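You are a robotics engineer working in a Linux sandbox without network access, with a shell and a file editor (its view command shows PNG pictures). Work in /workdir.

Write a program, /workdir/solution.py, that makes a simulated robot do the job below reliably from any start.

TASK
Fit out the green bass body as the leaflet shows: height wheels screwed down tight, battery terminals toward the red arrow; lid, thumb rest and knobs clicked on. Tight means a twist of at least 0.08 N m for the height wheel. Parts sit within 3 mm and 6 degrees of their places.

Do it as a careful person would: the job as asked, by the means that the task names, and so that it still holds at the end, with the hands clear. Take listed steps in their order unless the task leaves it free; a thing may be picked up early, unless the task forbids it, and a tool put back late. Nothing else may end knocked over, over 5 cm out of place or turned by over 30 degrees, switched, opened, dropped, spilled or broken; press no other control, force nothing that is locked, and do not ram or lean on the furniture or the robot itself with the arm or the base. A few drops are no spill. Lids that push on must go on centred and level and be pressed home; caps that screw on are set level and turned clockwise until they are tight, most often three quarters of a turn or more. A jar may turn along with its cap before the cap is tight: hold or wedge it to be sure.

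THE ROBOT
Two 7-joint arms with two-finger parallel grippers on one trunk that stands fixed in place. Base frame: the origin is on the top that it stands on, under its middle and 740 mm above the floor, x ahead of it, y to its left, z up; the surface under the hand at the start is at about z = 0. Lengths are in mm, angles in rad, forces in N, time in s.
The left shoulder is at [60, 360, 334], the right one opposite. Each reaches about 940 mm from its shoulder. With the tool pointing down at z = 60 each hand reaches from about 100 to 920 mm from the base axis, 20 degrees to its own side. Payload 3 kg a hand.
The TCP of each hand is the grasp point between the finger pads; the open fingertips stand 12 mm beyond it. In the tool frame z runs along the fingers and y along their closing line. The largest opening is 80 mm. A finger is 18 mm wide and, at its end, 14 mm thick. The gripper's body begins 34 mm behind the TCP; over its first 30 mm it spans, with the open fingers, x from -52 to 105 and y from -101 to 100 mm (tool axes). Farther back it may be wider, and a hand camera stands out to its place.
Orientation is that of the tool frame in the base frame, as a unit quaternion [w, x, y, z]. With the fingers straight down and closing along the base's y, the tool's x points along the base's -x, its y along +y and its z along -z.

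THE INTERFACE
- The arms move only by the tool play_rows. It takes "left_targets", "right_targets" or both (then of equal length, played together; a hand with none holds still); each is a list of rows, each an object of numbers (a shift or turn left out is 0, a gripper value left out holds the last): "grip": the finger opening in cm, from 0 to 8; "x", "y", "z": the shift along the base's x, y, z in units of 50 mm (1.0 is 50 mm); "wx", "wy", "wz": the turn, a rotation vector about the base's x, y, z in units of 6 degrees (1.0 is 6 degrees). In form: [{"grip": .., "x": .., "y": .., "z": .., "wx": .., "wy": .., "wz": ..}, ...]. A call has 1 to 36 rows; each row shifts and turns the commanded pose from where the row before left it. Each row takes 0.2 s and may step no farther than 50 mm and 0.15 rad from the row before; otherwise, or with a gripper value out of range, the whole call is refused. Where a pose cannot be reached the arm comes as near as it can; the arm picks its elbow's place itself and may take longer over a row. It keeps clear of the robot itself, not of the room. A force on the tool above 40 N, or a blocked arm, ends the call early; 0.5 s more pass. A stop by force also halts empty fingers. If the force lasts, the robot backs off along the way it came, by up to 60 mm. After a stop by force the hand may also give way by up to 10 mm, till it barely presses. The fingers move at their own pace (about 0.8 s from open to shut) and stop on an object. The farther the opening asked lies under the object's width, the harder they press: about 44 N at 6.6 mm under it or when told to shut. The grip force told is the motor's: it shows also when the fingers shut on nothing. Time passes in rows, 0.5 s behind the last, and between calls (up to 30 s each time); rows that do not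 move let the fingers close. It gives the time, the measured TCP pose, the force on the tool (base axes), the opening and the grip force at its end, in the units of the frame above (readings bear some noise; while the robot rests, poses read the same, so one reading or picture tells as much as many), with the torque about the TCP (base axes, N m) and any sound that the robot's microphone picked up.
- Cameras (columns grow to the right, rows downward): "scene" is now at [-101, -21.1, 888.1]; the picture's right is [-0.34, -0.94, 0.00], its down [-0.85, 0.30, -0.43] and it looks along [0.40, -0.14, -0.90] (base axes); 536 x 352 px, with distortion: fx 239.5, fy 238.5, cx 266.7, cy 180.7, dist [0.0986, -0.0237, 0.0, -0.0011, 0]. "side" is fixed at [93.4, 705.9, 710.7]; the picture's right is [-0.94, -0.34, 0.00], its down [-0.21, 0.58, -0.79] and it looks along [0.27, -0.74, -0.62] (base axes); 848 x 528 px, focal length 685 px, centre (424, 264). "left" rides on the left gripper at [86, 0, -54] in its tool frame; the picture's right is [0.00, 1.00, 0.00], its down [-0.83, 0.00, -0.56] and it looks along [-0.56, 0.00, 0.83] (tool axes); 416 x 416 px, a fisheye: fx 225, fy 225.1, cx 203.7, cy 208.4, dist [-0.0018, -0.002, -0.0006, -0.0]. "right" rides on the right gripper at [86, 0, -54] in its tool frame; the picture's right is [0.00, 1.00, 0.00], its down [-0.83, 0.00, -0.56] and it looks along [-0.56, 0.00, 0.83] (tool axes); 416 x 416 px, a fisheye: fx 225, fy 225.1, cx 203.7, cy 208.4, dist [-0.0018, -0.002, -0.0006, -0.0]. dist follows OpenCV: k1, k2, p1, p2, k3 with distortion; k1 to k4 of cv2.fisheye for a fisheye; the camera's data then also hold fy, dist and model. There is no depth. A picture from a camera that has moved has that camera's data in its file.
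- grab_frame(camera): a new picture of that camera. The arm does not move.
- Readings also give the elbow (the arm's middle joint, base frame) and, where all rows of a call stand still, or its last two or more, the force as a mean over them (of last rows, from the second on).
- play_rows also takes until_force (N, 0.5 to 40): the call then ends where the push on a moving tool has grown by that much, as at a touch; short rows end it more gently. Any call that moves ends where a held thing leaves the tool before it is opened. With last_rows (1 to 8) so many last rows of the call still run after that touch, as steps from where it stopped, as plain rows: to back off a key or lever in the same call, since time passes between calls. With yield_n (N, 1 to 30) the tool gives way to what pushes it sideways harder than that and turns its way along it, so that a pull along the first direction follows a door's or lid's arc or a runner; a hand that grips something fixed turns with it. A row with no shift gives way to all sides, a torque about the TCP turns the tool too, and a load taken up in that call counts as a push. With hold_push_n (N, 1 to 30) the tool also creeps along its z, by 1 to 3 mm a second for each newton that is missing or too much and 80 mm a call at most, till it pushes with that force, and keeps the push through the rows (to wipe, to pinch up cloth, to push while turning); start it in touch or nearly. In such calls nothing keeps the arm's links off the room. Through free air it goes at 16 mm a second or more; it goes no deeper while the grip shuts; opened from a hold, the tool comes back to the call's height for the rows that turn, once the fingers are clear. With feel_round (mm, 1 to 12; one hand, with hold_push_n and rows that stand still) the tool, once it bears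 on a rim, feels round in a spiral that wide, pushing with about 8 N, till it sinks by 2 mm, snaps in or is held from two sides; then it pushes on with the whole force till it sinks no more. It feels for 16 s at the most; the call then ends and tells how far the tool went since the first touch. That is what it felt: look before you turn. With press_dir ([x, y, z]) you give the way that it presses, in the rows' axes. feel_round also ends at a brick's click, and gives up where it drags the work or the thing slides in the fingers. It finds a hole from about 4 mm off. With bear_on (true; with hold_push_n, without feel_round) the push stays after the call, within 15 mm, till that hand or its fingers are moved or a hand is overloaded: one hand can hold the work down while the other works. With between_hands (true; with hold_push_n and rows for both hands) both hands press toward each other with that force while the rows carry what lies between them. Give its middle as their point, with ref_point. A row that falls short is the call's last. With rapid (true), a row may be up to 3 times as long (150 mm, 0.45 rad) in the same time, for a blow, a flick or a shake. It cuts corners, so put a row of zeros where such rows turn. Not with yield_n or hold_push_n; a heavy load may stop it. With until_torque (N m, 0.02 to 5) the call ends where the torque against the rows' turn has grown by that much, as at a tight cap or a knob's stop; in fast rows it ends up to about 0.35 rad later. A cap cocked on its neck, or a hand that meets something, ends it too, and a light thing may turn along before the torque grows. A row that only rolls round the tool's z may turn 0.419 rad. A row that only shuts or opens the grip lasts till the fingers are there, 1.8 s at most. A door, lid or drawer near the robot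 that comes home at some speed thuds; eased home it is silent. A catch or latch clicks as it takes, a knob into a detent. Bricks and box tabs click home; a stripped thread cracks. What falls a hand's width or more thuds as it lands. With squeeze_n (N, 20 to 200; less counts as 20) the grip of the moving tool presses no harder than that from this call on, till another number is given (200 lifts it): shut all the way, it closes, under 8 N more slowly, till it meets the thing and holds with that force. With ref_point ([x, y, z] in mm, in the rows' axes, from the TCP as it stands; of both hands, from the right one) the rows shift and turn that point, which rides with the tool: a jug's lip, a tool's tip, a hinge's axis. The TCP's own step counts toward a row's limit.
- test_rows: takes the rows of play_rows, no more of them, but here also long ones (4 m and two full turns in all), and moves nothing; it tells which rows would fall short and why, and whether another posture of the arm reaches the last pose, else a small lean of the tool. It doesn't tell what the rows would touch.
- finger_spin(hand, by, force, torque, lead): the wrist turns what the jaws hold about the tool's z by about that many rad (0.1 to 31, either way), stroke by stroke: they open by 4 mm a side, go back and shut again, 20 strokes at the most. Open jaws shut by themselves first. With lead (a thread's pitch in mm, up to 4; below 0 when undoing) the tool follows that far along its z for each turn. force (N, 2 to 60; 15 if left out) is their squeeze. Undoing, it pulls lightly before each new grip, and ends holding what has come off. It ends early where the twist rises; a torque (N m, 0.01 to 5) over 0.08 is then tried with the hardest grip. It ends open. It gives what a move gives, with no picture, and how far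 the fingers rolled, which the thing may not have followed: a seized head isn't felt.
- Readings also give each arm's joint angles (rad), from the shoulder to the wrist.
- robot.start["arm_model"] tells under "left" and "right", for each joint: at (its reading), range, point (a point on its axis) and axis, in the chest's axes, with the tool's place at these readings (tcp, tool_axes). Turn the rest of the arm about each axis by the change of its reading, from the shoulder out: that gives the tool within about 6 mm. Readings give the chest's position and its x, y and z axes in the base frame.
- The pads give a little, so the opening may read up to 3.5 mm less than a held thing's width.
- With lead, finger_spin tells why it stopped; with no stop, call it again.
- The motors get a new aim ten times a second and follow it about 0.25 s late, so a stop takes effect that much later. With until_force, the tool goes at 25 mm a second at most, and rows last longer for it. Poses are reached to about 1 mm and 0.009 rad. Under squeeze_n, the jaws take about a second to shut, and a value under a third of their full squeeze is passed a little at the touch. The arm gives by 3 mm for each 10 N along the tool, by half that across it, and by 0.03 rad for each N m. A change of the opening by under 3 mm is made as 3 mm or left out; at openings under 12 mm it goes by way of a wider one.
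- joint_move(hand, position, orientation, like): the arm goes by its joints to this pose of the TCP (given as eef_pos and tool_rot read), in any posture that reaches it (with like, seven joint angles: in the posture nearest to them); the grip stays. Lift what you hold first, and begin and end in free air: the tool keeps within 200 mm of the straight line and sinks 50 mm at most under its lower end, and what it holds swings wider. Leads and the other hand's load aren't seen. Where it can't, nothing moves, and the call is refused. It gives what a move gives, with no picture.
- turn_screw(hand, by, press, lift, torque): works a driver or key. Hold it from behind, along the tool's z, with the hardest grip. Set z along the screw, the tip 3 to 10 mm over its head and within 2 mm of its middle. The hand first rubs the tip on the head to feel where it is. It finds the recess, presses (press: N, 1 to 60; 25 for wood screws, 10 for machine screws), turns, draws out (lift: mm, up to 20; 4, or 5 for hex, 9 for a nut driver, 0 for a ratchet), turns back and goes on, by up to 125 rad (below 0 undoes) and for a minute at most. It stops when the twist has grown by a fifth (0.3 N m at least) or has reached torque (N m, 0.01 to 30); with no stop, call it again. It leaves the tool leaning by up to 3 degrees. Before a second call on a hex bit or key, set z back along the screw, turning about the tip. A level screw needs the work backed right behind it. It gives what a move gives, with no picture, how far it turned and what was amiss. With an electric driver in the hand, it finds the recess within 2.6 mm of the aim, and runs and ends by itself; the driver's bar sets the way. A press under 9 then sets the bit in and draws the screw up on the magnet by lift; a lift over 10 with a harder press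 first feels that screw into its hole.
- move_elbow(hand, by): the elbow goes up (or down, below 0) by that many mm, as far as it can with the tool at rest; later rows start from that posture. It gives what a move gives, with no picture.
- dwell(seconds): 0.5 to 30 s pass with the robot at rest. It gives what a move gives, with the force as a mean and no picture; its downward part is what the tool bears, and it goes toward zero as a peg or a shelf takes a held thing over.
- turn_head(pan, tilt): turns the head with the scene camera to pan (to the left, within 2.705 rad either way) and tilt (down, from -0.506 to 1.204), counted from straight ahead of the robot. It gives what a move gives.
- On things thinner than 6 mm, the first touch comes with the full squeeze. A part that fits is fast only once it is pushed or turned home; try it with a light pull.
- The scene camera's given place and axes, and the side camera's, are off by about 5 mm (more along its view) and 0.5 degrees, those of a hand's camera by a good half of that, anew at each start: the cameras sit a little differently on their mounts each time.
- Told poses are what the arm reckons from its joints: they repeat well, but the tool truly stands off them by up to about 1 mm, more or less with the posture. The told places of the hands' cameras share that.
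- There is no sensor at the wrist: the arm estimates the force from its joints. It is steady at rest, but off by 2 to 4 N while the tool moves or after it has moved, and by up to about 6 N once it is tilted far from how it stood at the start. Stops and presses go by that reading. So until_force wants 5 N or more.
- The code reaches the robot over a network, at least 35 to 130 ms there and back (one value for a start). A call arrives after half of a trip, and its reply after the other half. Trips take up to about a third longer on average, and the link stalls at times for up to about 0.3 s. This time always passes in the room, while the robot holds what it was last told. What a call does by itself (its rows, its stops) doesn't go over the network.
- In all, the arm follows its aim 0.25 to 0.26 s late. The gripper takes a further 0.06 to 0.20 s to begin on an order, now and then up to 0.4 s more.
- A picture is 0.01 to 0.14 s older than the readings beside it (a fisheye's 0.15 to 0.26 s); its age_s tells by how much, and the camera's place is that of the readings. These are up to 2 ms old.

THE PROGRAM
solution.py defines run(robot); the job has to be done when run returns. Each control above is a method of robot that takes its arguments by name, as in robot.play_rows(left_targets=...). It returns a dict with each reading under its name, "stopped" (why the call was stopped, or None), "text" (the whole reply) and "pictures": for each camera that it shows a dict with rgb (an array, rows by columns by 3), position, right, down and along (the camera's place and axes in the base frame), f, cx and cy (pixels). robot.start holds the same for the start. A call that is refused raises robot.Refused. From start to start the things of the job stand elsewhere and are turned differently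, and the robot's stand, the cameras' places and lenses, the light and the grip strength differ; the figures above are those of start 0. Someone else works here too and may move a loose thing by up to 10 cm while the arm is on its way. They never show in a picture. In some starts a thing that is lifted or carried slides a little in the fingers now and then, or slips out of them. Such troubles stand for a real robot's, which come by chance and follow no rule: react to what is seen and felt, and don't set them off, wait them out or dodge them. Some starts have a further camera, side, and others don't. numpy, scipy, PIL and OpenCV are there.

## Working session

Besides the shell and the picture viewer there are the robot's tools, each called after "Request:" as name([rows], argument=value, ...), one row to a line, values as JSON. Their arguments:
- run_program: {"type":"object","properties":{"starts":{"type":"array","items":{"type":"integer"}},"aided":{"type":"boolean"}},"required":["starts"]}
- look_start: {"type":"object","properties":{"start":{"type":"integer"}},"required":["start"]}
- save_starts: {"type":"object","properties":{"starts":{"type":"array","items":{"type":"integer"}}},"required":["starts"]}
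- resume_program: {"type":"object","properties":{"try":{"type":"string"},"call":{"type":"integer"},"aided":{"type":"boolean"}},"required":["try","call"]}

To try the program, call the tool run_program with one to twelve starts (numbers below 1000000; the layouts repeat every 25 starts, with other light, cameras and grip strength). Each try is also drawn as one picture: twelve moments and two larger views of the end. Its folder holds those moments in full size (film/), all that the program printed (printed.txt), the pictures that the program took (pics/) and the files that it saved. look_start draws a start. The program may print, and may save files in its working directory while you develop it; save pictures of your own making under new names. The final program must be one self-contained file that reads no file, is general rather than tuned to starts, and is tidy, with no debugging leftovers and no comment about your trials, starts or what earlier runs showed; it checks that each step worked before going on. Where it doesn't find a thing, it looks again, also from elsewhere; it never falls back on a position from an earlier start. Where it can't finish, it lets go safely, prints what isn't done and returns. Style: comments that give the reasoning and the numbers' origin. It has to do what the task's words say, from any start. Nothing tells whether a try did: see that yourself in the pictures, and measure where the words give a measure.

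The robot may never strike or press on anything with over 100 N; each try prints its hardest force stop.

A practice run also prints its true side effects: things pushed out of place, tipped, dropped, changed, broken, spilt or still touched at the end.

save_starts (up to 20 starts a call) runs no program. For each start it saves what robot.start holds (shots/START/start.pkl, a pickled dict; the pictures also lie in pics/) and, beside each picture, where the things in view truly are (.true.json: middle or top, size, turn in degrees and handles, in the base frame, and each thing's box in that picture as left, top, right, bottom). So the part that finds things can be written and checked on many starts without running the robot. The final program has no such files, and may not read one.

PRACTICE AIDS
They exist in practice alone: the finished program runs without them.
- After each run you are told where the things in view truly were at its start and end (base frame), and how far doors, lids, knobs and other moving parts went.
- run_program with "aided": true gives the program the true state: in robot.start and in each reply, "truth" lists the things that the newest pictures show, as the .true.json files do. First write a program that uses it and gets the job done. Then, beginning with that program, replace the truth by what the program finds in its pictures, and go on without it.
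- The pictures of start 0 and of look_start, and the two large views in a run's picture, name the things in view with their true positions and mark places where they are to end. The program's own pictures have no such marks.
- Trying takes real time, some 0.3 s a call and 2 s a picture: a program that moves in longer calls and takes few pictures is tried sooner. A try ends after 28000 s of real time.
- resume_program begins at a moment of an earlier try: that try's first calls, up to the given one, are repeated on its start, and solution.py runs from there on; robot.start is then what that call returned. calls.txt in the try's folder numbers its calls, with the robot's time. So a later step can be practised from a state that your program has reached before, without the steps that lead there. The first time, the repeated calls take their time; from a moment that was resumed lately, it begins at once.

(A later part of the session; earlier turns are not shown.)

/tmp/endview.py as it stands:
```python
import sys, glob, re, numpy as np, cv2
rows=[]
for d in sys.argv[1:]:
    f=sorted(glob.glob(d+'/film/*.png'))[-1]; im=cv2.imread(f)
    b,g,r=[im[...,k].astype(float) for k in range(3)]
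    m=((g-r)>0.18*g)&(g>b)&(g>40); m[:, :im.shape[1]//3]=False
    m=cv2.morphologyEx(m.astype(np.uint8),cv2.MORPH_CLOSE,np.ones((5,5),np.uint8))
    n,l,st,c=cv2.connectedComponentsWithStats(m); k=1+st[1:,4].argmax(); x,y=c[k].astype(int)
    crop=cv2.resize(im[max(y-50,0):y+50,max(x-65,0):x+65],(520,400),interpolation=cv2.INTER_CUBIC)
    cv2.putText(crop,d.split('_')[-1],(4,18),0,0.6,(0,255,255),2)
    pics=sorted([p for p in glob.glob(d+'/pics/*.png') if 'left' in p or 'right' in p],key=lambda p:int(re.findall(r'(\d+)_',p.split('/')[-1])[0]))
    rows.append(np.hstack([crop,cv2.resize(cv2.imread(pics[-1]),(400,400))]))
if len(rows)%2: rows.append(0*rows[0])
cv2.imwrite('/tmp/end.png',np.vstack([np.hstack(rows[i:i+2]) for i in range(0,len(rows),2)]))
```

Request:
run_program(starts=[24,337,338,339,340,341,342,343,344,345,346,347])

```text
start 24: the program ran to its end; ended at 1160 s after 731 calls; force stops 0; side effects: none; picture: runs/032_start24/film.png
truly, at the start (base frame, mm): pickup pad middle [376.0, -259.0, 6.0], turned -94.0 degrees; soapbar pickup middle [524.0, -294.0, 10.0], turned 172.0 degrees; pickup pad middle [378.0, -374.0, 6.0], turned -82.0 degrees; soapbar pickup middle [620.0, -286.0, 10.0], turned 113.0 degrees; bridge bar middle [409.0, 330.0, 6.0], turned -112.0 degrees; saddle middle [639.0, 359.0, 8.0], turned -2.0 degrees; saddle middle [292.0, 386.0, 8.0], turned 144.0 degrees; saddle middle [466.0, 421.0, 8.0], turned -172.0 degrees; saddle middle [254.0, 465.0, 8.0], turned 93.0 degrees; tailpiece middle [601.0, 405.0, 7.0], turned -179.0 degrees; nine-volt battery middle [242.0, -308.0, 9.0], turned 142.0 degrees; height wheel middle [282.0, 299.0, 4.0], turned -44.0 degrees; height wheel middle [503.0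, 540.0, 4.0], turned 162.0 degrees; battery lid middle [118.0, -128.0, 7.0], turned 83.0 degrees; wooden thumb rest middle [296.0, 545.0, 8.0], turned -172.0 degrees; black knurled knob middle [591.0, 281.0, 9.0], turned 166.0 degrees
truly, at the end (base frame, mm): pickup pad middle [375.0, -25.0, 32.0], turned -90.0 degrees; soapbar pickup middle [375.0, 77.0, 47.0], turned -90.0 degrees; pickup pad middle [376.0, 78.0, 32.0], turned -90.0 degrees; soapbar pickup middle [376.0, -25.0, 47.0], turned 90.0 degrees; bridge bar middle [376.0, 147.0, 59.0], turned -90.0 degrees; saddle middle [404.0, 147.0, 67.0], turned -90.0 degrees; saddle middle [366.0, 147.0, 67.0], turned -90.0 degrees; saddle middle [347.0, 147.0, 67.0], turned 90.0 degrees; saddle middle [385.0, 147.0, 67.0], turned -90.0 degrees; tailpiece middle [375.0, 203.0, 52.0], turned -90.0 degrees; nine-volt battery middle [479.0, 130.0, 35.0], turned -90.0 degrees; height wheel middle [329.0, 147.0, 49.0], turned -104.0 degrees; height wheel middle [421.0, 147.0, 49.0], turned 102.0 degrees; battery lid middle [479.0, 130.0, 51.0], turned -90.0 degrees; wooden thumb rest middle [453.0, 25.0, 53.0], turned 90.0 degrees; black knurled knob middle [255.0, 140.0, 56.0], turned 105.0 degrees
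pad: the pad is no longer where it was

start 337: the program ran to its end; ended at 1249 s after 786 calls; force stops 0; side effects: none; picture: runs/032_start337/film.png
truly, at the start (base frame, mm): pickup pad middle [610.0, -351.0, 6.0], turned 156.0 degrees; soapbar pickup middle [500.0, -409.0, 10.0], turned 159.0 degrees; pickup pad middle [361.0, -434.0, 6.0], turned -77.0 degrees; soapbar pickup middle [582.0, -520.0, 10.0], turned 131.0 degrees; bridge bar middle [352.0, 384.0, 6.0], turned 66.0 degrees; saddle middle [159.0, 89.0, 8.0], turned 128.0 degrees; saddle middle [575.0, 257.0, 8.0], turned 168.0 degrees; saddle middle [626.0, 183.0, 8.0], turned -76.0 degrees; saddle middle [131.0, 185.0, 8.0], turned 57.0 degrees; tailpiece middle [453.0, 295.0, 7.0], turned -2.0 degrees; nine-volt battery middle [371.0, -504.0, 9.0], turned 90.0 degrees; height wheel middle [361.0, 213.0, 4.0], turned -52.0 degrees; height wheel middle [284.0, 219.0, 4.0], turned 83.0 degrees; battery lid middle [251.0, -470.0, 7.0], turned 2.0 degrees; wooden thumb rest middle [509.0, 239.0, 8.0], turned -109.0 degrees; black knurled knob middle [640.0, 387.0, 9.0], turned -62.0 degrees
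truly, at the end (base frame, mm): pickup pad middle [376.0, -124.0, 32.0], turned -90.0 degrees; soapbar pickup middle [375.0, -23.0, 47.0], turned -90.0 degrees; pickup pad middle [375.0, -23.0, 32.0], turned -90.0 degrees; soapbar pickup middle [375.0, -124.0, 47.0], turned -90.0 degrees; bridge bar middle [374.0, 47.0, 59.0], turned -90.0 degrees; saddle middle [364.0, 47.0, 67.0], turned 90.0 degrees; saddle middle [345.0, 47.0, 67.0], turned 90.0 degrees; saddle middle [402.0, 47.0, 67.0], turned -90.0 degrees; saddle middle [383.0, 47.0, 67.0], turned 90.0 degrees; tailpiece middle [374.0, 103.0, 52.0], turned -90.0 degrees; nine-volt battery middle [478.0, 29.0, 35.0], turned -90.0 degrees; height wheel middle [420.0, 47.0, 49.0], turned -82.0 degrees; height wheel middle [328.0, 47.0, 49.0], turned 48.0 degrees; battery lid middle [478.0, 30.0, 51.0], turned 90.0 degrees; wooden thumb rest middle [453.0, -75.0, 53.0], turned 90.0 degrees; black knurled knob middle [276.0, 83.0, 56.0], turned -58.0 degrees
pad: the pad slipped out of the right hand
saddle: the saddle slipped out of the left hand

start 338: the program ran to its end; ended at 1197 s after 745 calls; force stops 1, the hardest at 40 N; side effects: none; picture: runs/032_start338/film.png
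truly, at the start (base frame, mm): pickup pad middle [665.0, -505.0, 6.0], turned 3.0 degrees; soapbar pickup middle [484.0, -580.0, 10.0], turned -54.0 degrees; pickup pad middle [433.0, -479.0, 6.0], turned -120.0 degrees; soapbar pickup middle [334.0, -615.0, 10.0], turned -29.0 degrees; bridge bar middle [607.0, 264.0, 6.0], turned 70.0 degrees; saddle middle [295.0, 132.0, 8.0], turned -178.0 degrees; saddle middle [219.0, 93.0, 8.0], turned -21.0 degrees; saddle middle [471.0, 158.0, 8.0], turned 34.0 degrees; saddle middle [515.0, 144.0, 8.0], turned -45.0 degrees; tailpiece middle [457.0, 199.0, 7.0], turned 87.0 degrees; nine-volt battery middle [326.0, -463.0, 9.0], turned -18.0 degrees; height wheel middle [137.0, -66.0, 4.0], turned -94.0 degrees; height wheel middle [606.0, 75.0, 4.0], turned -98.0 degrees; battery lid middle [238.0, -596.0, 7.0], turned -100.0 degrees; wooden thumb rest middle [203.0, 170.0, 8.0], turned -142.0 degrees; black knurled knob middle [407.0, 307.0, 9.0], turned 104.0 degrees
truly, at the end (base frame, mm): soapbar pickup middle [374.0, -123.0, 47.0], turned 90.0 degrees; pickup pad middle [375.0, -123.0, 32.0], turned -90.0 degrees; soapbar pickup middle [374.0, -225.0, 47.0], turned -90.0 degrees; bridge bar middle [375.0, -52.0, 59.0], turned 90.0 degrees; saddle middle [365.0, -53.0, 67.0], turned 90.0 degrees; saddle middle [384.0, -52.0, 67.0], turned -90.0 degrees; saddle middle [403.0, -52.0, 67.0], turned 90.0 degrees; saddle middle [346.0, -52.0, 67.0], turned -90.0 degrees; tailpiece middle [375.0, 3.0, 52.0], turned 90.0 degrees; nine-volt battery middle [479.0, -69.0, 35.0], turned -89.0 degrees; height wheel middle [420.0, -53.0, 49.0], turned -94.0 degrees; height wheel middle [328.0, -53.0, 49.0], turned -98.0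 degrees; battery lid middle [478.0, -70.0, 51.0], turned 91.0 degrees; wooden thumb rest middle [453.0, -175.0, 53.0], turned 90.0 degrees; black knurled knob middle [276.0, -17.0, 56.0], turned 73.0 degrees; black knurled knob middle [254.0, -60.0, 56.0], turned 29.0 degrees
pad: the pad is no longer where it was

start 339: the program ran to its end; ended at 1285 s after 796 calls; force stops 0; side effects: none; picture: runs/032_start339/film.png
truly, at the start (base frame, mm): pickup pad middle [255.0, -471.0, 6.0], turned -122.0 degrees; soapbar pickup middle [479.0, -413.0, 10.0], turned -121.0 degrees; pickup pad middle [368.0, -473.0, 6.0], turned -118.0 degrees; soapbar pickup middle [498.0, -608.0, 10.0], turned -140.0 degrees; bridge bar middle [519.0, 192.0, 6.0], turned -80.0 degrees; saddle middle [273.0, 145.0, 8.0], turned 145.0 degrees; saddle middle [415.0, 242.0, 8.0], turned 2.0 degrees; saddle middle [565.0, 123.0, 8.0], turned -127.0 degrees; saddle middle [633.0, 218.0, 8.0], turned 92.0 degrees; tailpiece middle [242.0, 329.0, 7.0], turned 96.0 degrees; nine-volt battery middle [615.0, -437.0, 9.0], turned 93.0 degrees; height wheel middle [210.0, 175.0, 4.0], turned -39.0 degrees; height wheel middle [415.0, 175.0, 4.0], turned -130.0 degrees; battery lid middle [271.0, -574.0, 7.0], turned -59.0 degrees; wooden thumb rest middle [547.0, 300.0, 8.0], turned 24.0 degrees; black knurled knob middle [333.0, 338.0, 9.0], turned 97.0 degrees
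truly, at the end (base frame, mm): pickup pad middle [374.0, -175.0, 32.0], turned -90.0 degrees; soapbar pickup middle [375.0, -175.0, 47.0], turned -90.0 degrees; pickup pad middle [375.0, -73.0, 32.0], turned -90.0 degrees; soapbar pickup middle [375.0, -74.0, 47.0], turned -90.0 degrees; bridge bar middle [374.0, -3.0, 59.0], turned -90.0 degrees; saddle middle [384.0, -2.0, 67.0], turned 90.0 degrees; saddle middle [346.0, -3.0, 67.0], turned -90.0 degrees; saddle middle [403.0, -3.0, 67.0], turned -90.0 degrees; saddle middle [365.0, -3.0, 67.0], turned 90.0 degrees; tailpiece middle [374.0, 53.0, 52.0], turned 90.0 degrees; nine-volt battery middle [479.0, -20.0, 35.0], turned -90.0 degrees; height wheel middle [328.0, -3.0, 49.0], turned -69.0 degrees; height wheel middle [420.0, -3.0, 49.0], turned -160.0 degrees; battery lid middle [478.0, -20.0, 51.0], turned 90.0 degrees; wooden thumb rest middle [453.0, -125.0, 53.0], turned 90.0 degrees; black knurled knob middle [254.0, -10.0, 56.0], turned 6.0 degrees
battery: the battery is no longer where it was
black knob: the black knob slipped out of the right hand

start 340: the program ran to its end; ended at 1425 s after 858 calls; force stops 0; side effects: none; picture: runs/032_start340/film.png
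truly, at the start (base frame, mm): pickup pad middle [413.0, -567.0, 6.0], turned -33.0 degrees; soapbar pickup middle [453.0, -691.0, 10.0], turned 129.0 degrees; pickup pad middle [343.0, -484.0, 6.0], turned -84.0 degrees; soapbar pickup middle [234.0, -611.0, 10.0], turned 109.0 degrees; bridge bar middle [312.0, 95.0, 6.0], turned 66.0 degrees; saddle middle [265.0, 189.0, 8.0], turned 166.0 degrees; saddle middle [511.0, 269.0, 8.0], turned 43.0 degrees; saddle middle [197.0, 103.0, 8.0], turned -38.0 degrees; saddle middle [212.0, 138.0, 8.0], turned 94.0 degrees; tailpiece middle [380.0, 209.0, 7.0], turned -176.0 degrees; nine-volt battery middle [140.0, -510.0, 9.0], turned -51.0 degrees; height wheel middle [436.0, 114.0, 4.0], turned -158.0 degrees; height wheel middle [229.0, 295.0, 4.0], turned -17.0 degrees; battery lid middle [219.0, -490.0, 7.0], turned 15.0 degrees; wooden thumb rest middle [362.0, 309.0, 8.0], turned 96.0 degrees; black knurled knob middle [472.0, 212.0, 9.0], turned 125.0 degrees
truly, at the end (base frame, mm): pickup pad middle [324.0, -123.0, 32.0], turned -90.0 degrees; soapbar pickup middle [324.0, -123.0, 47.0], turned 90.0 degrees; pickup pad middle [323.0, -226.0, 32.0], turned -90.0 degrees; soapbar pickup middle [324.0, -225.0, 47.0], turned 90.0 degrees; bridge bar middle [324.0, -53.0, 59.0], turned 90.0 degrees; saddle middle [315.0, -53.0, 67.0], turned 90.0 degrees; saddle middle [296.0, -53.0, 67.0], turned -90.0 degrees; saddle middle [334.0, -53.0, 67.0], turned -90.0 degrees; saddle middle [352.0, -53.0, 67.0], turned 90.0 degrees; tailpiece middle [324.0, 4.0, 52.0], turned 90.0 degrees; nine-volt battery middle [428.0, -71.0, 35.0], turned -90.0 degrees; height wheel middle [370.0, -53.0, 49.0], turned 172.0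 degrees; height wheel middle [278.0, -53.0, 49.0], turned 12.0 degrees; battery lid middle [428.0, -70.0, 51.0], turned 90.0 degrees; wooden thumb rest middle [403.0, -175.0, 53.0], turned 90.0 degrees; black knurled knob middle [226.0, -17.0, 56.0], turned 97.0 degrees
bridge: the bridge slipped out of the left hand
black knob: the right arm can't get down to the black knob that way
chrome knob: the chrome knob slipped out of the right hand

start 341: the program ran to its end; ended at 1223 s after 757 calls; force stops 0; side effects: none; picture: runs/032_start341/film.png
truly, at the start (base frame, mm): pickup pad middle [544.0, -554.0, 6.0], turned -115.0 degrees; soapbar pickup middle [525.0, -452.0, 10.0], turned 15.0 degrees; pickup pad middle [386.0, -521.0, 6.0], turned -126.0 degrees; soapbar pickup middle [393.0, -623.0, 10.0], turned 178.0 degrees; bridge bar middle [622.0, 276.0, 6.0], turned -110.0 degrees; saddle middle [636.0, 345.0, 8.0], turned 163.0 degrees; saddle middle [345.0, 151.0, 8.0], turned 7.0 degrees; saddle middle [215.0, 278.0, 8.0], turned 77.0 degrees; saddle middle [333.0, 328.0, 8.0], turned -115.0 degrees; tailpiece middle [405.0, 259.0, 7.0], turned -27.0 degrees; nine-volt battery middle [331.0, -422.0, 9.0], turned -152.0 degrees; height wheel middle [646.0, 166.0, 4.0], turned 31.0 degrees; height wheel middle [166.0, 206.0, 4.0], turned -55.0 degrees; battery lid middle [192.0, -587.0, 7.0], turned -152.0 degrees; wooden thumb rest middle [166.0, 127.0, 8.0], turned 131.0 degrees; black knurled knob middle [536.0, 252.0, 9.0], turned 121.0 degrees
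truly, at the end (base frame, mm): pickup pad middle [375.0, -73.0, 32.0], turned -90.0 degrees; soapbar pickup middle [374.0, -73.0, 47.0], turned 90.0 degrees; pickup pad middle [376.0, -174.0, 32.0], turned -89.0 degrees; soapbar pickup middle [374.0, -175.0, 47.0], turned -90.0 degrees; bridge bar middle [373.0, -3.0, 59.0], turned -89.0 degrees; saddle middle [383.0, -2.0, 67.0], turned 90.0 degrees; saddle middle [344.0, -3.0, 67.0], turned -89.0 degrees; saddle middle [402.0, -2.0, 67.0], turned 91.0 degrees; saddle middle [364.0, -3.0, 67.0], turned -89.0 degrees; tailpiece middle [374.0, 53.0, 52.0], turned -90.0 degrees; nine-volt battery middle [478.0, -20.0, 35.0], turned -89.0 degrees; height wheel middle [328.0, -3.0, 49.0], turned -28.0 degrees; height wheel middle [420.0, -3.0, 49.0], turned -99.0 degrees; battery lid middle [478.0, -20.0, 51.0], turned -89.0 degrees; wooden thumb rest middle [452.0, -125.0, 53.0], turned 90.0 degrees; black knurled knob middle [276.0, 33.0, 56.0], turned 96.0 degrees
height wheel: the height wheel is no longer where it was

start 342: the program ran to its end; ended at 1602 s after 1025 calls; force stops 0; side effects: none; picture: runs/032_start342/film.png
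truly, at the start (base frame, mm): pickup pad middle [299.0, -317.0, 6.0], turned -74.0 degrees; soapbar pickup middle [318.0, -494.0, 10.0], turned 65.0 degrees; pickup pad middle [380.0, -401.0, 6.0], turned -99.0 degrees; soapbar pickup middle [485.0, -414.0, 10.0], turned 166.0 degrees; bridge bar middle [210.0, 261.0, 6.0], turned 124.0 degrees; saddle middle [410.0, 411.0, 8.0], turned 45.0 degrees; saddle middle [345.0, 356.0, 8.0], turned -49.0 degrees; saddle middle [332.0, 276.0, 8.0], turned -170.0 degrees; saddle middle [598.0, 233.0, 8.0], turned 112.0 degrees; tailpiece middle [393.0, 304.0, 7.0], turned 15.0 degrees; nine-volt battery middle [264.0, -390.0, 9.0], turned -25.0 degrees; height wheel middle [204.0, 345.0, 4.0], turned 87.0 degrees; height wheel middle [503.0, 281.0, 4.0], turned -158.0 degrees; battery lid middle [171.0, -420.0, 7.0], turned 121.0 degrees; wooden thumb rest middle [281.0, 436.0, 8.0], turned -71.0 degrees; black knurled knob middle [554.0, 299.0, 9.0], turned 102.0 degrees
truly, at the end (base frame, mm): pickup pad middle [374.0, -74.0, 32.0], turned 90.0 degrees; soapbar pickup middle [374.0, -75.0, 47.0], turned 90.0 degrees; pickup pad middle [374.0, 28.0, 32.0], turned -90.0 degrees; soapbar pickup middle [374.0, 28.0, 47.0], turned -90.0 degrees; bridge bar middle [375.0, 98.0, 59.0], turned 90.0 degrees; saddle middle [346.0, 98.0, 67.0], turned -90.0 degrees; saddle middle [384.0, 99.0, 67.0], turned 90.0 degrees; saddle middle [365.0, 98.0, 67.0], turned 90.0 degrees; saddle middle [403.0, 99.0, 67.0], turned 90.0 degrees; tailpiece middle [374.0, 154.0, 52.0], turned 90.0 degrees; nine-volt battery middle [478.0, 80.0, 35.0], turned -90.0 degrees; height wheel middle [328.0, 98.0, 49.0], turned 26.0 degrees; height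 wheel middle [420.0, 98.0, 49.0], turned 172.0 degrees; battery lid middle [478.0, 81.0, 51.0], turned 90.0 degrees; wooden thumb rest middle [453.0, -24.0, 53.0], turned 90.0 degrees; black knurled knob middle [254.0, 90.0, 56.0], turned 41.0 degrees
thumb rest: it would not go home
battery: no clear way for the left arm
battery: joint_move was refused: it found no way there; nothing moved

start 343: the program ran to its end; ended at 1426 s after 932 calls; force stops 0; side effects: none; picture: runs/032_start343/film.png
truly, at the start (base frame, mm): pickup pad middle [639.0, -283.0, 6.0], turned -109.0 degrees; soapbar pickup middle [510.0, -393.0, 10.0], turned -56.0 degrees; pickup pad middle [338.0, -410.0, 6.0], turned -101.0 degrees; soapbar pickup middle [152.0, -441.0, 10.0], turned 87.0 degrees; bridge bar middle [505.0, 248.0, 6.0], turned 113.0 degrees; saddle middle [175.0, 112.0, 8.0], turned 165.0 degrees; saddle middle [269.0, 231.0, 8.0], turned -129.0 degrees; saddle middle [321.0, 284.0, 8.0], turned -178.0 degrees; saddle middle [382.0, 344.0, 8.0], turned 21.0 degrees; tailpiece middle [621.0, 354.0, 7.0], turned -119.0 degrees; nine-volt battery middle [122.0, -252.0, 9.0], turned 51.0 degrees; height wheel middle [446.0, 386.0, 4.0], turned 129.0 degrees; height wheel middle [112.0, 236.0, 4.0], turned -10.0 degrees; battery lid middle [474.0, -494.0, 7.0], turned -165.0 degrees; wooden thumb rest middle [427.0, 464.0, 8.0], turned 153.0 degrees; black knurled knob middle [413.0, 289.0, 9.0], turned -88.0 degrees
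truly, at the end (base frame, mm): soapbar pickup middle [375.0, 27.0, 47.0], turned -90.0 degrees; pickup pad middle [375.0, 28.0, 32.0], turned 91.0 degrees; soapbar pickup middle [375.0, -75.0, 47.0], turned 90.0 degrees; bridge bar middle [375.0, 96.0, 59.0], turned 90.0 degrees; saddle middle [404.0, 96.0, 67.0], turned -90.0 degrees; saddle middle [366.0, 97.0, 67.0], turned -90.0 degrees; saddle middle [385.0, 97.0, 67.0], turned 90.0 degrees; saddle middle [347.0, 97.0, 67.0], turned -90.0 degrees; tailpiece middle [376.0, 153.0, 52.0], turned -90.0 degrees; nine-volt battery middle [479.0, 80.0, 35.0], turned -90.0 degrees; height wheel middle [421.0, 97.0, 49.0], turned 103.0 degrees; height wheel middle [329.0, 97.0, 49.0], turned -100.0 degrees; battery lid middle [479.0, 80.0, 51.0], turned -90.0 degrees; wooden thumb rest middle [453.0, -25.0, 53.0], turned 90.0 degrees; black knurled knob middle [277.0, 133.0, 56.0], turned -123.0 degrees; black knurled knob middle [255.0, 90.0, 56.0], turned -43.0 degrees
chrome knob: joint_move was refused: it found no way there; nothing moved

start 344: the program ran to its end; ended at 1919 s after 1011 calls; force stops 0; side effects: none; picture: runs/032_start344/film.png
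truly, at the start (base frame, mm): pickup pad middle [191.0, -270.0, 6.0], turned 21.0 degrees; soapbar pickup middle [605.0, -400.0, 10.0], turned -99.0 degrees; pickup pad middle [370.0, -290.0, 6.0], turned -95.0 degrees; soapbar pickup middle [370.0, -354.0, 10.0], turned 86.0 degrees; bridge bar middle [388.0, 382.0, 6.0], turned -121.0 degrees; saddle middle [340.0, 577.0, 8.0], turned -154.0 degrees; saddle middle [556.0, 565.0, 8.0], turned -155.0 degrees; saddle middle [535.0, 425.0, 8.0], turned 38.0 degrees; saddle middle [507.0, 364.0, 8.0], turned -79.0 degrees; tailpiece middle [637.0, 363.0, 7.0], turned -158.0 degrees; nine-volt battery middle [114.0, -236.0, 9.0], turned -11.0 degrees; height wheel middle [136.0, 209.0, 4.0], turned 63.0 degrees; height wheel middle [487.0, 526.0, 4.0], turned -40.0 degrees; battery lid middle [262.0, -386.0, 7.0], turned -21.0 degrees; wooden thumb rest middle [363.0, 507.0, 8.0], turned -172.0 degrees; black knurled knob middle [125.0, 254.0, 9.0], turned -153.0 degrees
truly, at the end (base frame, mm): pickup pad middle [375.0, 26.0, 32.0], turned 91.0 degrees; soapbar pickup middle [374.0, 127.0, 47.0], turned -89.0 degrees; pickup pad middle [374.0, 126.0, 32.0], turned -89.0 degrees; soapbar pickup middle [375.0, 24.0, 47.0], turned 90.0 degrees; bridge bar middle [375.0, 197.0, 59.0], turned -90.0 degrees; saddle middle [366.0, 197.0, 67.0], turned 90.0 degrees; saddle middle [385.0, 197.0, 67.0], turned 90.0 degrees; saddle middle [403.0, 197.0, 67.0], turned 91.0 degrees; saddle middle [347.0, 197.0, 67.0], turned -90.0 degrees; tailpiece middle [374.0, 253.0, 52.0], turned -90.0 degrees; nine-volt battery middle [112.0, -236.0, 9.0], turned -8.0 degrees; height wheel middle [328.0, 197.0, 49.0], turned -57.0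 degrees; height wheel middle [420.0, 197.0, 49.0], turned -71.0 degrees; battery lid middle [262.0, -386.0, 7.0], turned -21.0 degrees; wooden thumb rest middle [453.0, 75.0, 53.0], turned 90.0 degrees; black knurled knob middle [125.0, 254.0, 9.0], turned -153.0 degrees
pickup: the pickup slipped out of the right hand
battery: the battery slipped out of the left hand
Stopped: a battery is not to be found. Not fitted: battery, lid, black knob, black knob, chrome knob, chrome knob

start 345: the program ran to its end; ended at 1297 s after 803 calls; force stops 0; side effects: none; picture: runs/032_start345/film.png
truly, at the start (base frame, mm): pickup pad middle [375.0, -259.0, 6.0], turned -82.0 degrees; soapbar pickup middle [583.0, -428.0, 10.0], turned -56.0 degrees; pickup pad middle [359.0, -377.0, 6.0], turned -106.0 degrees; soapbar pickup middle [457.0, -286.0, 10.0], turned -3.0 degrees; bridge bar middle [586.0, 430.0, 6.0], turned -31.0 degrees; saddle middle [132.0, 253.0, 8.0], turned 162.0 degrees; saddle middle [416.0, 390.0, 8.0], turned 162.0 degrees; saddle middle [369.0, 426.0, 8.0], turned -57.0 degrees; saddle middle [464.0, 484.0, 8.0], turned -148.0 degrees; tailpiece middle [392.0, 345.0, 7.0], turned -103.0 degrees; nine-volt battery middle [272.0, -301.0, 9.0], turned -65.0 degrees; height wheel middle [175.0, 212.0, 4.0], turned -177.0 degrees; height wheel middle [307.0, 340.0, 4.0], turned 61.0 degrees; battery lid middle [165.0, -287.0, 7.0], turned -96.0 degrees; wooden thumb rest middle [296.0, 408.0, 8.0], turned 108.0 degrees; black knurled knob middle [684.0, 273.0, 9.0], turned -100.0 degrees
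truly, at the end (base frame, mm): pickup pad middle [375.0, -25.0, 32.0], turned -90.0 degrees; soapbar pickup middle [375.0, -25.0, 47.0], turned -90.0 degrees; pickup pad middle [375.0, 77.0, 32.0], turned -89.0 degrees; soapbar pickup middle [374.0, 77.0, 47.0], turned 90.0 degrees; bridge bar middle [375.0, 146.0, 59.0], turned -90.0 degrees; saddle middle [404.0, 146.0, 67.0], turned 90.0 degrees; saddle middle [347.0, 146.0, 67.0], turned 90.0 degrees; saddle middle [365.0, 147.0, 67.0], turned -90.0 degrees; saddle middle [385.0, 146.0, 67.0], turned 90.0 degrees; tailpiece middle [374.0, 203.0, 52.0], turned -90.0 degrees; height wheel middle [420.0, 147.0, 49.0], turned 61.0 degrees; battery lid middle [478.0, 130.0, 51.0], turned -90.0 degrees; wooden thumb rest middle [453.0, 25.0, 53.0], turned -90.0 degrees; black knurled knob middle [254.0, 140.0, 56.0], turned -158.0 degrees; black knurled knob middle [276.0, 183.0, 56.0], turned -83.0 degrees; silver knurled knob middle [259.0, 93.0, 56.0], turned -161.0 degrees

start 346: the program ran to its end; ended at 1242 s after 788 calls; force stops 0; side effects: none; picture: runs/032_start346/film.png
truly, at the start (base frame, mm): pickup pad middle [671.0, -399.0, 6.0], turned 65.0 degrees; soapbar pickup middle [355.0, -416.0, 10.0], turned -78.0 degrees; pickup pad middle [369.0, -503.0, 6.0], turned -89.0 degrees; soapbar pickup middle [594.0, -478.0, 10.0], turned 95.0 degrees; bridge bar middle [196.0, 189.0, 6.0], turned -51.0 degrees; saddle middle [346.0, 199.0, 8.0], turned -129.0 degrees; saddle middle [534.0, 213.0, 8.0], turned 178.0 degrees; saddle middle [566.0, 349.0, 8.0], turned -39.0 degrees; saddle middle [459.0, 362.0, 8.0], turned -106.0 degrees; tailpiece middle [212.0, 338.0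, 7.0], turned 160.0 degrees; nine-volt battery middle [496.0, -492.0, 9.0], turned -67.0 degrees; height wheel middle [389.0, 295.0, 4.0], turned 2.0 degrees; height wheel middle [145.0, -106.0, 4.0], turned 179.0 degrees; battery lid middle [349.0, -603.0, 7.0], turned -115.0 degrees; wooden thumb rest middle [617.0, 288.0, 8.0], turned -141.0 degrees; black knurled knob middle [594.0, 109.0, 9.0], turned -111.0 degrees
truly, at the end (base frame, mm): soapbar pickup middle [375.0, -175.0, 47.0], turned -90.0 degrees; pickup pad middle [374.0, -73.0, 32.0], turned -90.0 degrees; soapbar pickup middle [374.0, -73.0, 47.0], turned 91.0 degrees; bridge bar middle [374.0, -2.0, 59.0], turned -90.0 degrees; saddle middle [403.0, -1.0, 67.0], turned -90.0 degrees; saddle middle [384.0, -2.0, 67.0], turned 90.0 degrees; saddle middle [365.0, -2.0, 67.0], turned -90.0 degrees; saddle middle [346.0, -2.0, 67.0], turned -90.0 degrees; tailpiece middle [374.0, 53.0, 52.0], turned 90.0 degrees; nine-volt battery middle [478.0, -20.0, 35.0], turned -90.0 degrees; height wheel middle [420.0, -2.0, 49.0], turned -57.0 degrees; height wheel middle [328.0, -3.0, 49.0], turned -150.0 degrees; battery lid middle [478.0, -19.0, 51.0], turned -90.0 degrees; wooden thumb rest middle [452.0, -124.0, 53.0], turned -90.0 degrees; black knurled knob middle [254.0, -10.0, 56.0], turned -140.0 degrees; black knurled knob middle [276.0, 33.0, 56.0], turned 14.0 degrees

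start 347: the program ran to its end; ended at 1201 s after 748 calls; force stops 0; side effects: none; picture: runs/032_start347/film.png
truly, at the start (base frame, mm): pickup pad middle [382.0, -646.0, 6.0], turned 8.0 degrees; soapbar pickup middle [472.0, -560.0, 10.0], turned 140.0 degrees; pickup pad middle [303.0, -476.0, 6.0], turned -81.0 degrees; soapbar pickup middle [178.0, -465.0, 10.0], turned -160.0 degrees; bridge bar middle [469.0, 225.0, 6.0], turned 0.0 degrees; saddle middle [303.0, 239.0, 8.0], turned -90.0 degrees; saddle middle [470.0, 407.0, 8.0], turned 170.0 degrees; saddle middle [614.0, 170.0, 8.0], turned -6.0 degrees; saddle middle [653.0, 263.0, 8.0], turned -35.0 degrees; tailpiece middle [547.0, 187.0, 7.0], turned -136.0 degrees; nine-volt battery middle [575.0, -592.0, 9.0], turned 76.0 degrees; height wheel middle [280.0, 160.0, 4.0], turned 7.0 degrees; height wheel middle [189.0, 190.0, 4.0], turned 116.0 degrees; battery lid middle [298.0, -577.0, 7.0], turned -139.0 degrees; wooden thumb rest middle [270.0, 371.0, 8.0], turned 145.0 degrees; black knurled knob middle [712.0, 197.0, 9.0], turned -65.0 degrees
truly, at the end (base frame, mm): pickup pad middle [374.0, -73.0, 32.0], turned 91.0 degrees; soapbar pickup middle [374.0, -73.0, 47.0], turned -90.0 degrees; pickup pad middle [375.0, -175.0, 32.0], turned -89.0 degrees; soapbar pickup middle [375.0, -175.0, 47.0], turned -90.0 degrees; bridge bar middle [373.0, -3.0, 59.0], turned -90.0 degrees; saddle middle [364.0, -3.0, 67.0], turned -90.0 degrees; saddle middle [345.0, -3.0, 67.0], turned 90.0 degrees; saddle middle [401.0, -3.0, 67.0], turned -90.0 degrees; saddle middle [383.0, -3.0, 67.0], turned -90.0 degrees; tailpiece middle [374.0, 53.0, 52.0], turned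 -90.0 degrees; nine-volt battery middle [478.0, -21.0, 35.0], turned -90.0 degrees; height wheel middle [420.0, -3.0, 49.0], turned 67.0 degrees; height wheel middle [328.0, -3.0, 49.0], turned 63.0 degrees; battery lid middle [478.0, -19.0, 51.0], turned -90.0 degrees; wooden thumb rest middle [452.0, -124.0, 53.0], turned -90.0 degrees; black knurled knob middle [254.0, -10.0, 56.0], turned -95.0 degrees
```

```bash
cd /workdir; python3 /tmp/endview.py runs/032_start24 runs/032_start337 runs/032_start338 runs/032_start339 runs/032_start340 runs/032_start341; cp /tmp/end.png /tmp/endA.png; python3 /tmp/endview.py runs/032_start342 runs/032_start343 runs/032_start344 runs/032_start345 runs/032_start346 runs/032_start347; cp /tmp/end.png /tmp/endB.png; cat runs/032_start344/printed.txt; ls runs/032_start344/pics | tail -60
```

```text
pickup: the pickup slipped out of the right hand
battery: the battery slipped out of the left hand
Stopped: a battery is not to be found. Not fitted: battery, lid, black knob, black knob, chrome knob, chrome knob
841_right.json
841_right.png
847_right.json
847_right.png
851_right.json
851_right.png
856_right.json
856_right.png
860_right.json
860_right.png
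867_right.json
867_right.png
870_right.json
870_right.png
873_right.json
873_right.png
876_right.json
876_right.png
881_right.json
881_right.png
884_right.json
884_right.png
887_right.json
887_right.png
893_left.json
893_left.png
896_left.json
896_left.png
899_left.json
899_left.png
902_left.json
902_left.png
905_left.json
905_left.png
911_left.json
911_left.png
926_left.json
926_left.png
929_left.json
929_left.png
933_left.json
933_left.png
936_left.json
936_left.png
939_left.json
939_left.png
942_left.json
942_left.png
945_left.json
945_left.png
949_left.json
949_left.png
954_left.json
954_left.png
961_left.json
961_left.png
969_right.json
969_right.png
998_right.json
998_right.png
```

View /tmp/endA.png

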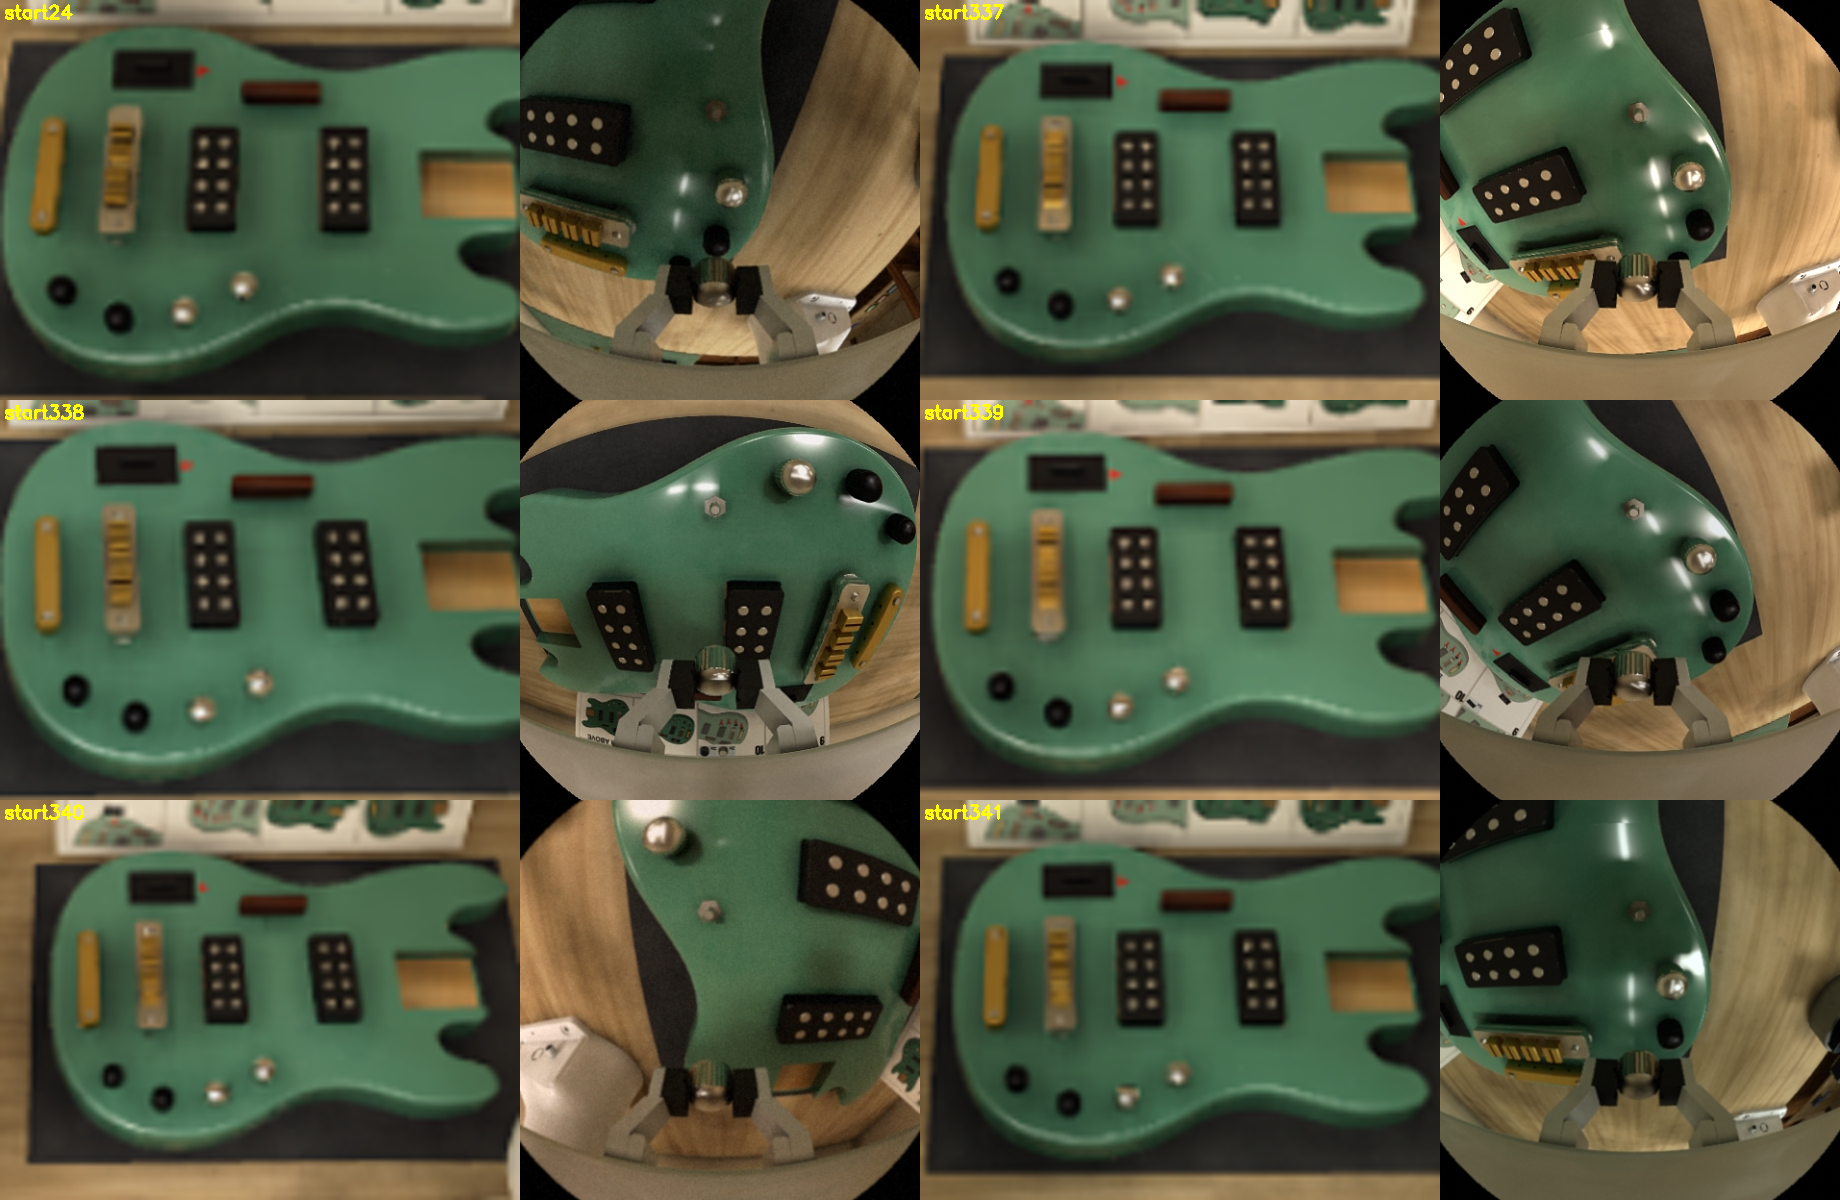

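View /tmp/endB.png

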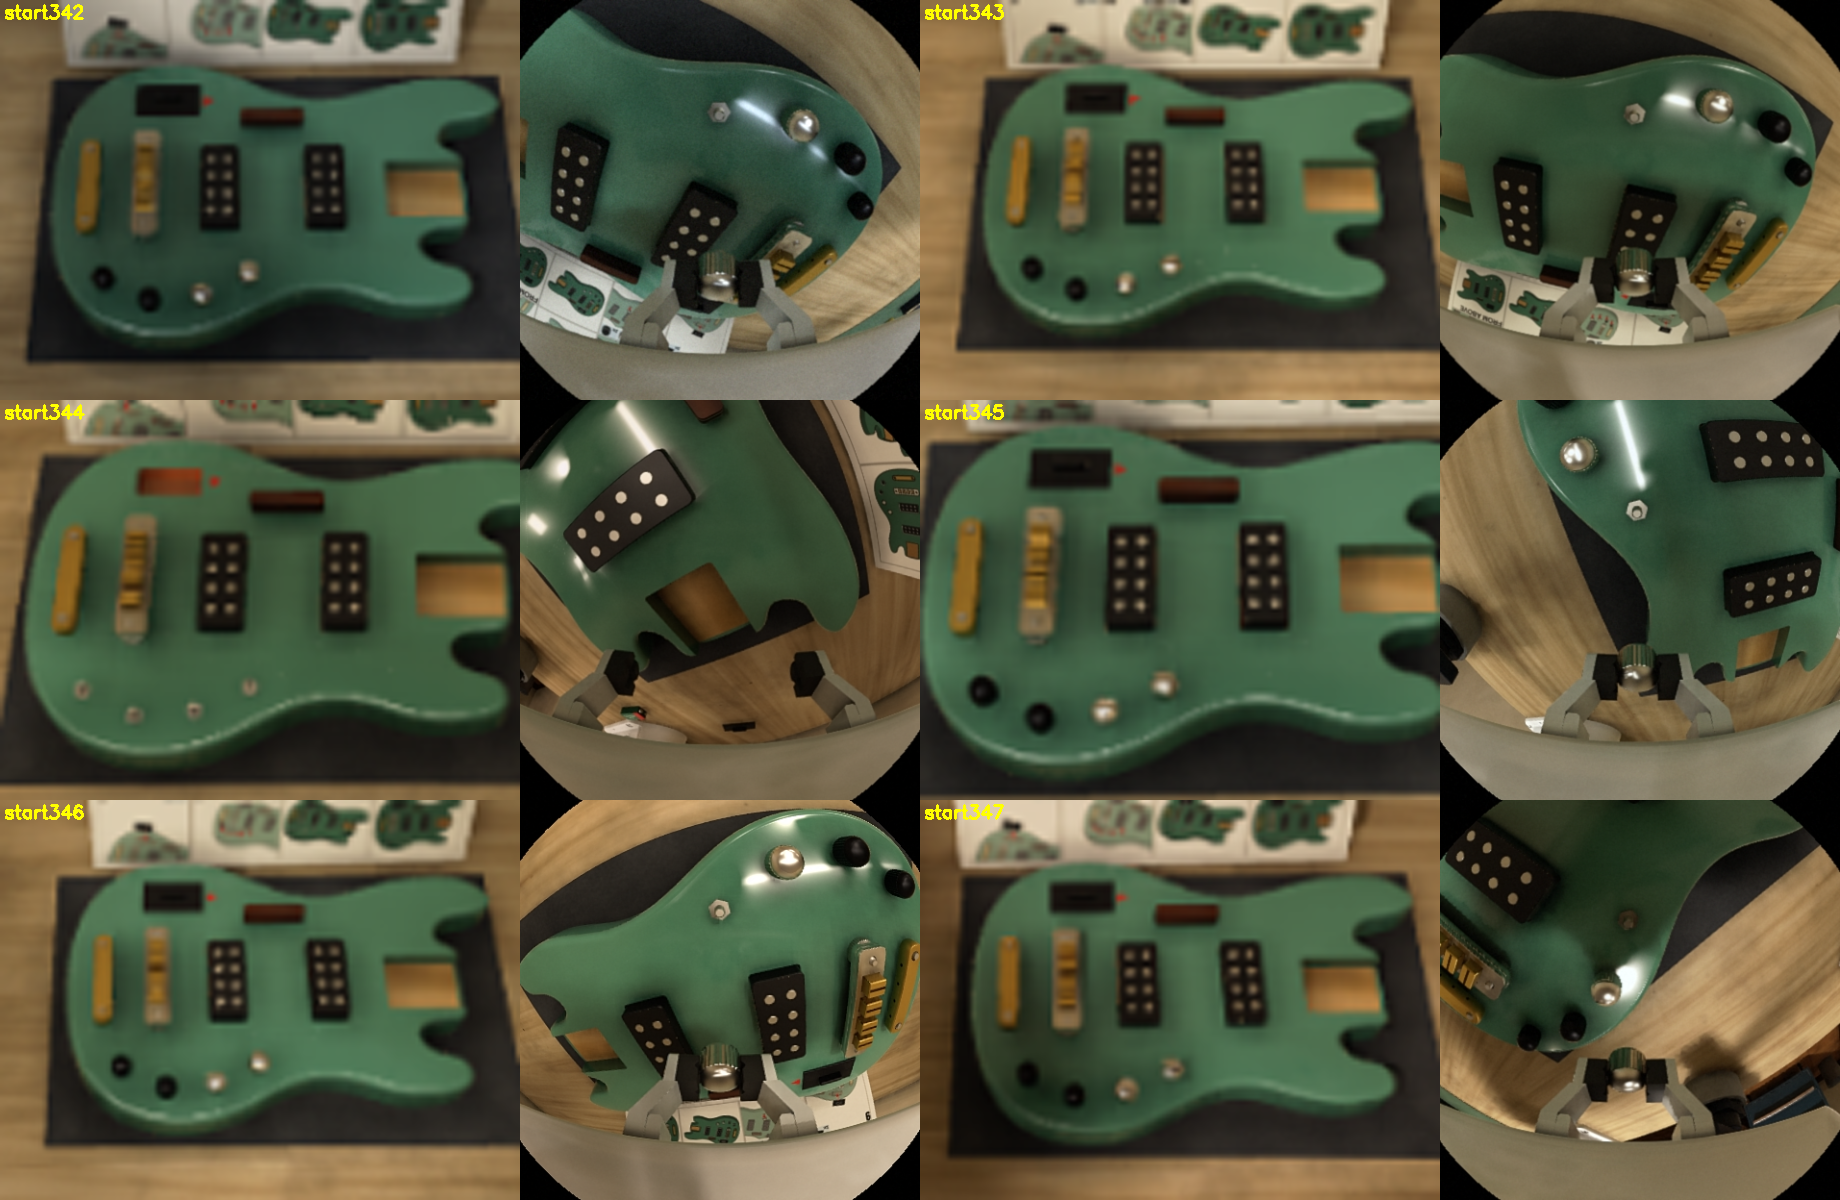

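```bash
cd /workdir; sed -n '880,1011p' runs/032_start344/calls.txt | cut -c1-220
```

```text
880 1660.2 s joint_move
881 1662.9 s joint_move
882 1664.1 s dwell
883 1664.3 s grab_frame
884 1666.8 s joint_move
885 1669.0 s joint_move
886 1671.0 s joint_move
887 1672.2 s dwell
888 1672.3 s grab_frame
889 1673.9 s joint_move
890 1675.8 s joint_move
891 1678.4 s joint_move
892 1680.4 s joint_move
893 1682.3 s joint_move
894 1683.5 s dwell
895 1683.7 s grab_frame
896 1686.2 s joint_move
897 1687.9 s joint_move
898 1689.7 s joint_move
899 1691.5 s joint_move
900 1693.6 s joint_move
901 1695.2 s joint_move
902 1696.4 s dwell
903 1696.6 s grab_frame
904 1698.4 s joint_move
905 1700.4 s joint_move
906 1702.2 s joint_move
907 1703.8 s joint_move
908 1705.5 s joint_move
909 1707.3 s joint_move
910 1708.9 s joint_move
911 1710.7 s joint_move
912 1712.2 s joint_move
913 1713.9 s joint_move
914 1715.8 s joint_move
915 1717.2 s joint_move
916 1718.5 s joint_move
917 1720.0 s joint_move
918 1721.4 s joint_move
919 1723.3 s joint_move
920 1725.2 s joint_move
921 1727.1 s joint_move
922 1729.0 s joint_move
923 1730.3 s dwell
924 1730.4 s grab_frame
925 1731.8 s joint_move
926 1733.0 s dwell
927 1733.1 s grab_frame
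928 1734.8 s joint_move
929 1736.0 s dwell
930 1736.1 s grab_frame
931 1738.2 s joint_move
932 1739.5 s dwell
933 1739.6 s grab_frame
934 1741.3 s joint_move
935 1742.6 s dwell
936 1742.7 s grab_frame
937 1744.3 s joint_move
938 1745.8 s joint_move
939 1747.1 s dwell
940 1747.2 s grab_frame
941 1748.2 s joint_move
942 1749.5 s dwell
943 1749.6 s grab_frame
944 1751.8 s joint_move
945 1753.5 s joint_move
946 1755.0 s joint_move
947 1756.2 s dwell
948 1756.3 s grab_frame
949 1757.5 s joint_move
950 1759.2 s joint_move
951 1760.9 s joint_move
952 1762.7 s joint_move
953 1764.4 s joint_move
954 1765.6 s dwell
955 1765.7 s grab_frame
956 1776.0 s joint_move
957 1777.8 s joint_move
958 1779.6 s joint_move
959 1781.3 s joint_move
960 1782.5 s dwell
961 1782.7 s grab_frame
962 1785.6 s joint_move
963 1786.8 s dwell
964 1787.0 s grab_frame
965 1789.9 s joint_move
966 1791.1 s dwell
967 1791.3 s grab_frame
968 1794.3 s joint_move
969 1795.5 s dwell
970 1795.6 s grab_frame
971 1826.1 s joint_move
972 1827.7 s joint_move
973 1829.3 s joint_move
974 1830.9 s joint_move
975 1832.2 s dwell
976 1832.3 s grab_frame
977 1834.8 s joint_move
978 1836.1 s dwell
979 1836.2 s grab_frame
980 1840.9 s joint_move
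981 1842.2 s dwell
982 1842.3 s grab_frame
983 1845.2 s joint_move
984 1846.5 s dwell
985 1846.6 s grab_frame
986 1878.1 s joint_move
987 1879.6 s joint_move
988 1881.2 s joint_move
989 1882.8 s joint_move
990 1884.1 s dwell
991 1884.2 s grab_frame
992 1887.1 s joint_move
993 1888.4 s dwell
994 1888.5 s grab_frame
995 1892.3 s joint_move
996 1893.5 s dwell
997 1893.7 s grab_frame
998 1917.2 s joint_move
999 1918.9 s joint_move
```

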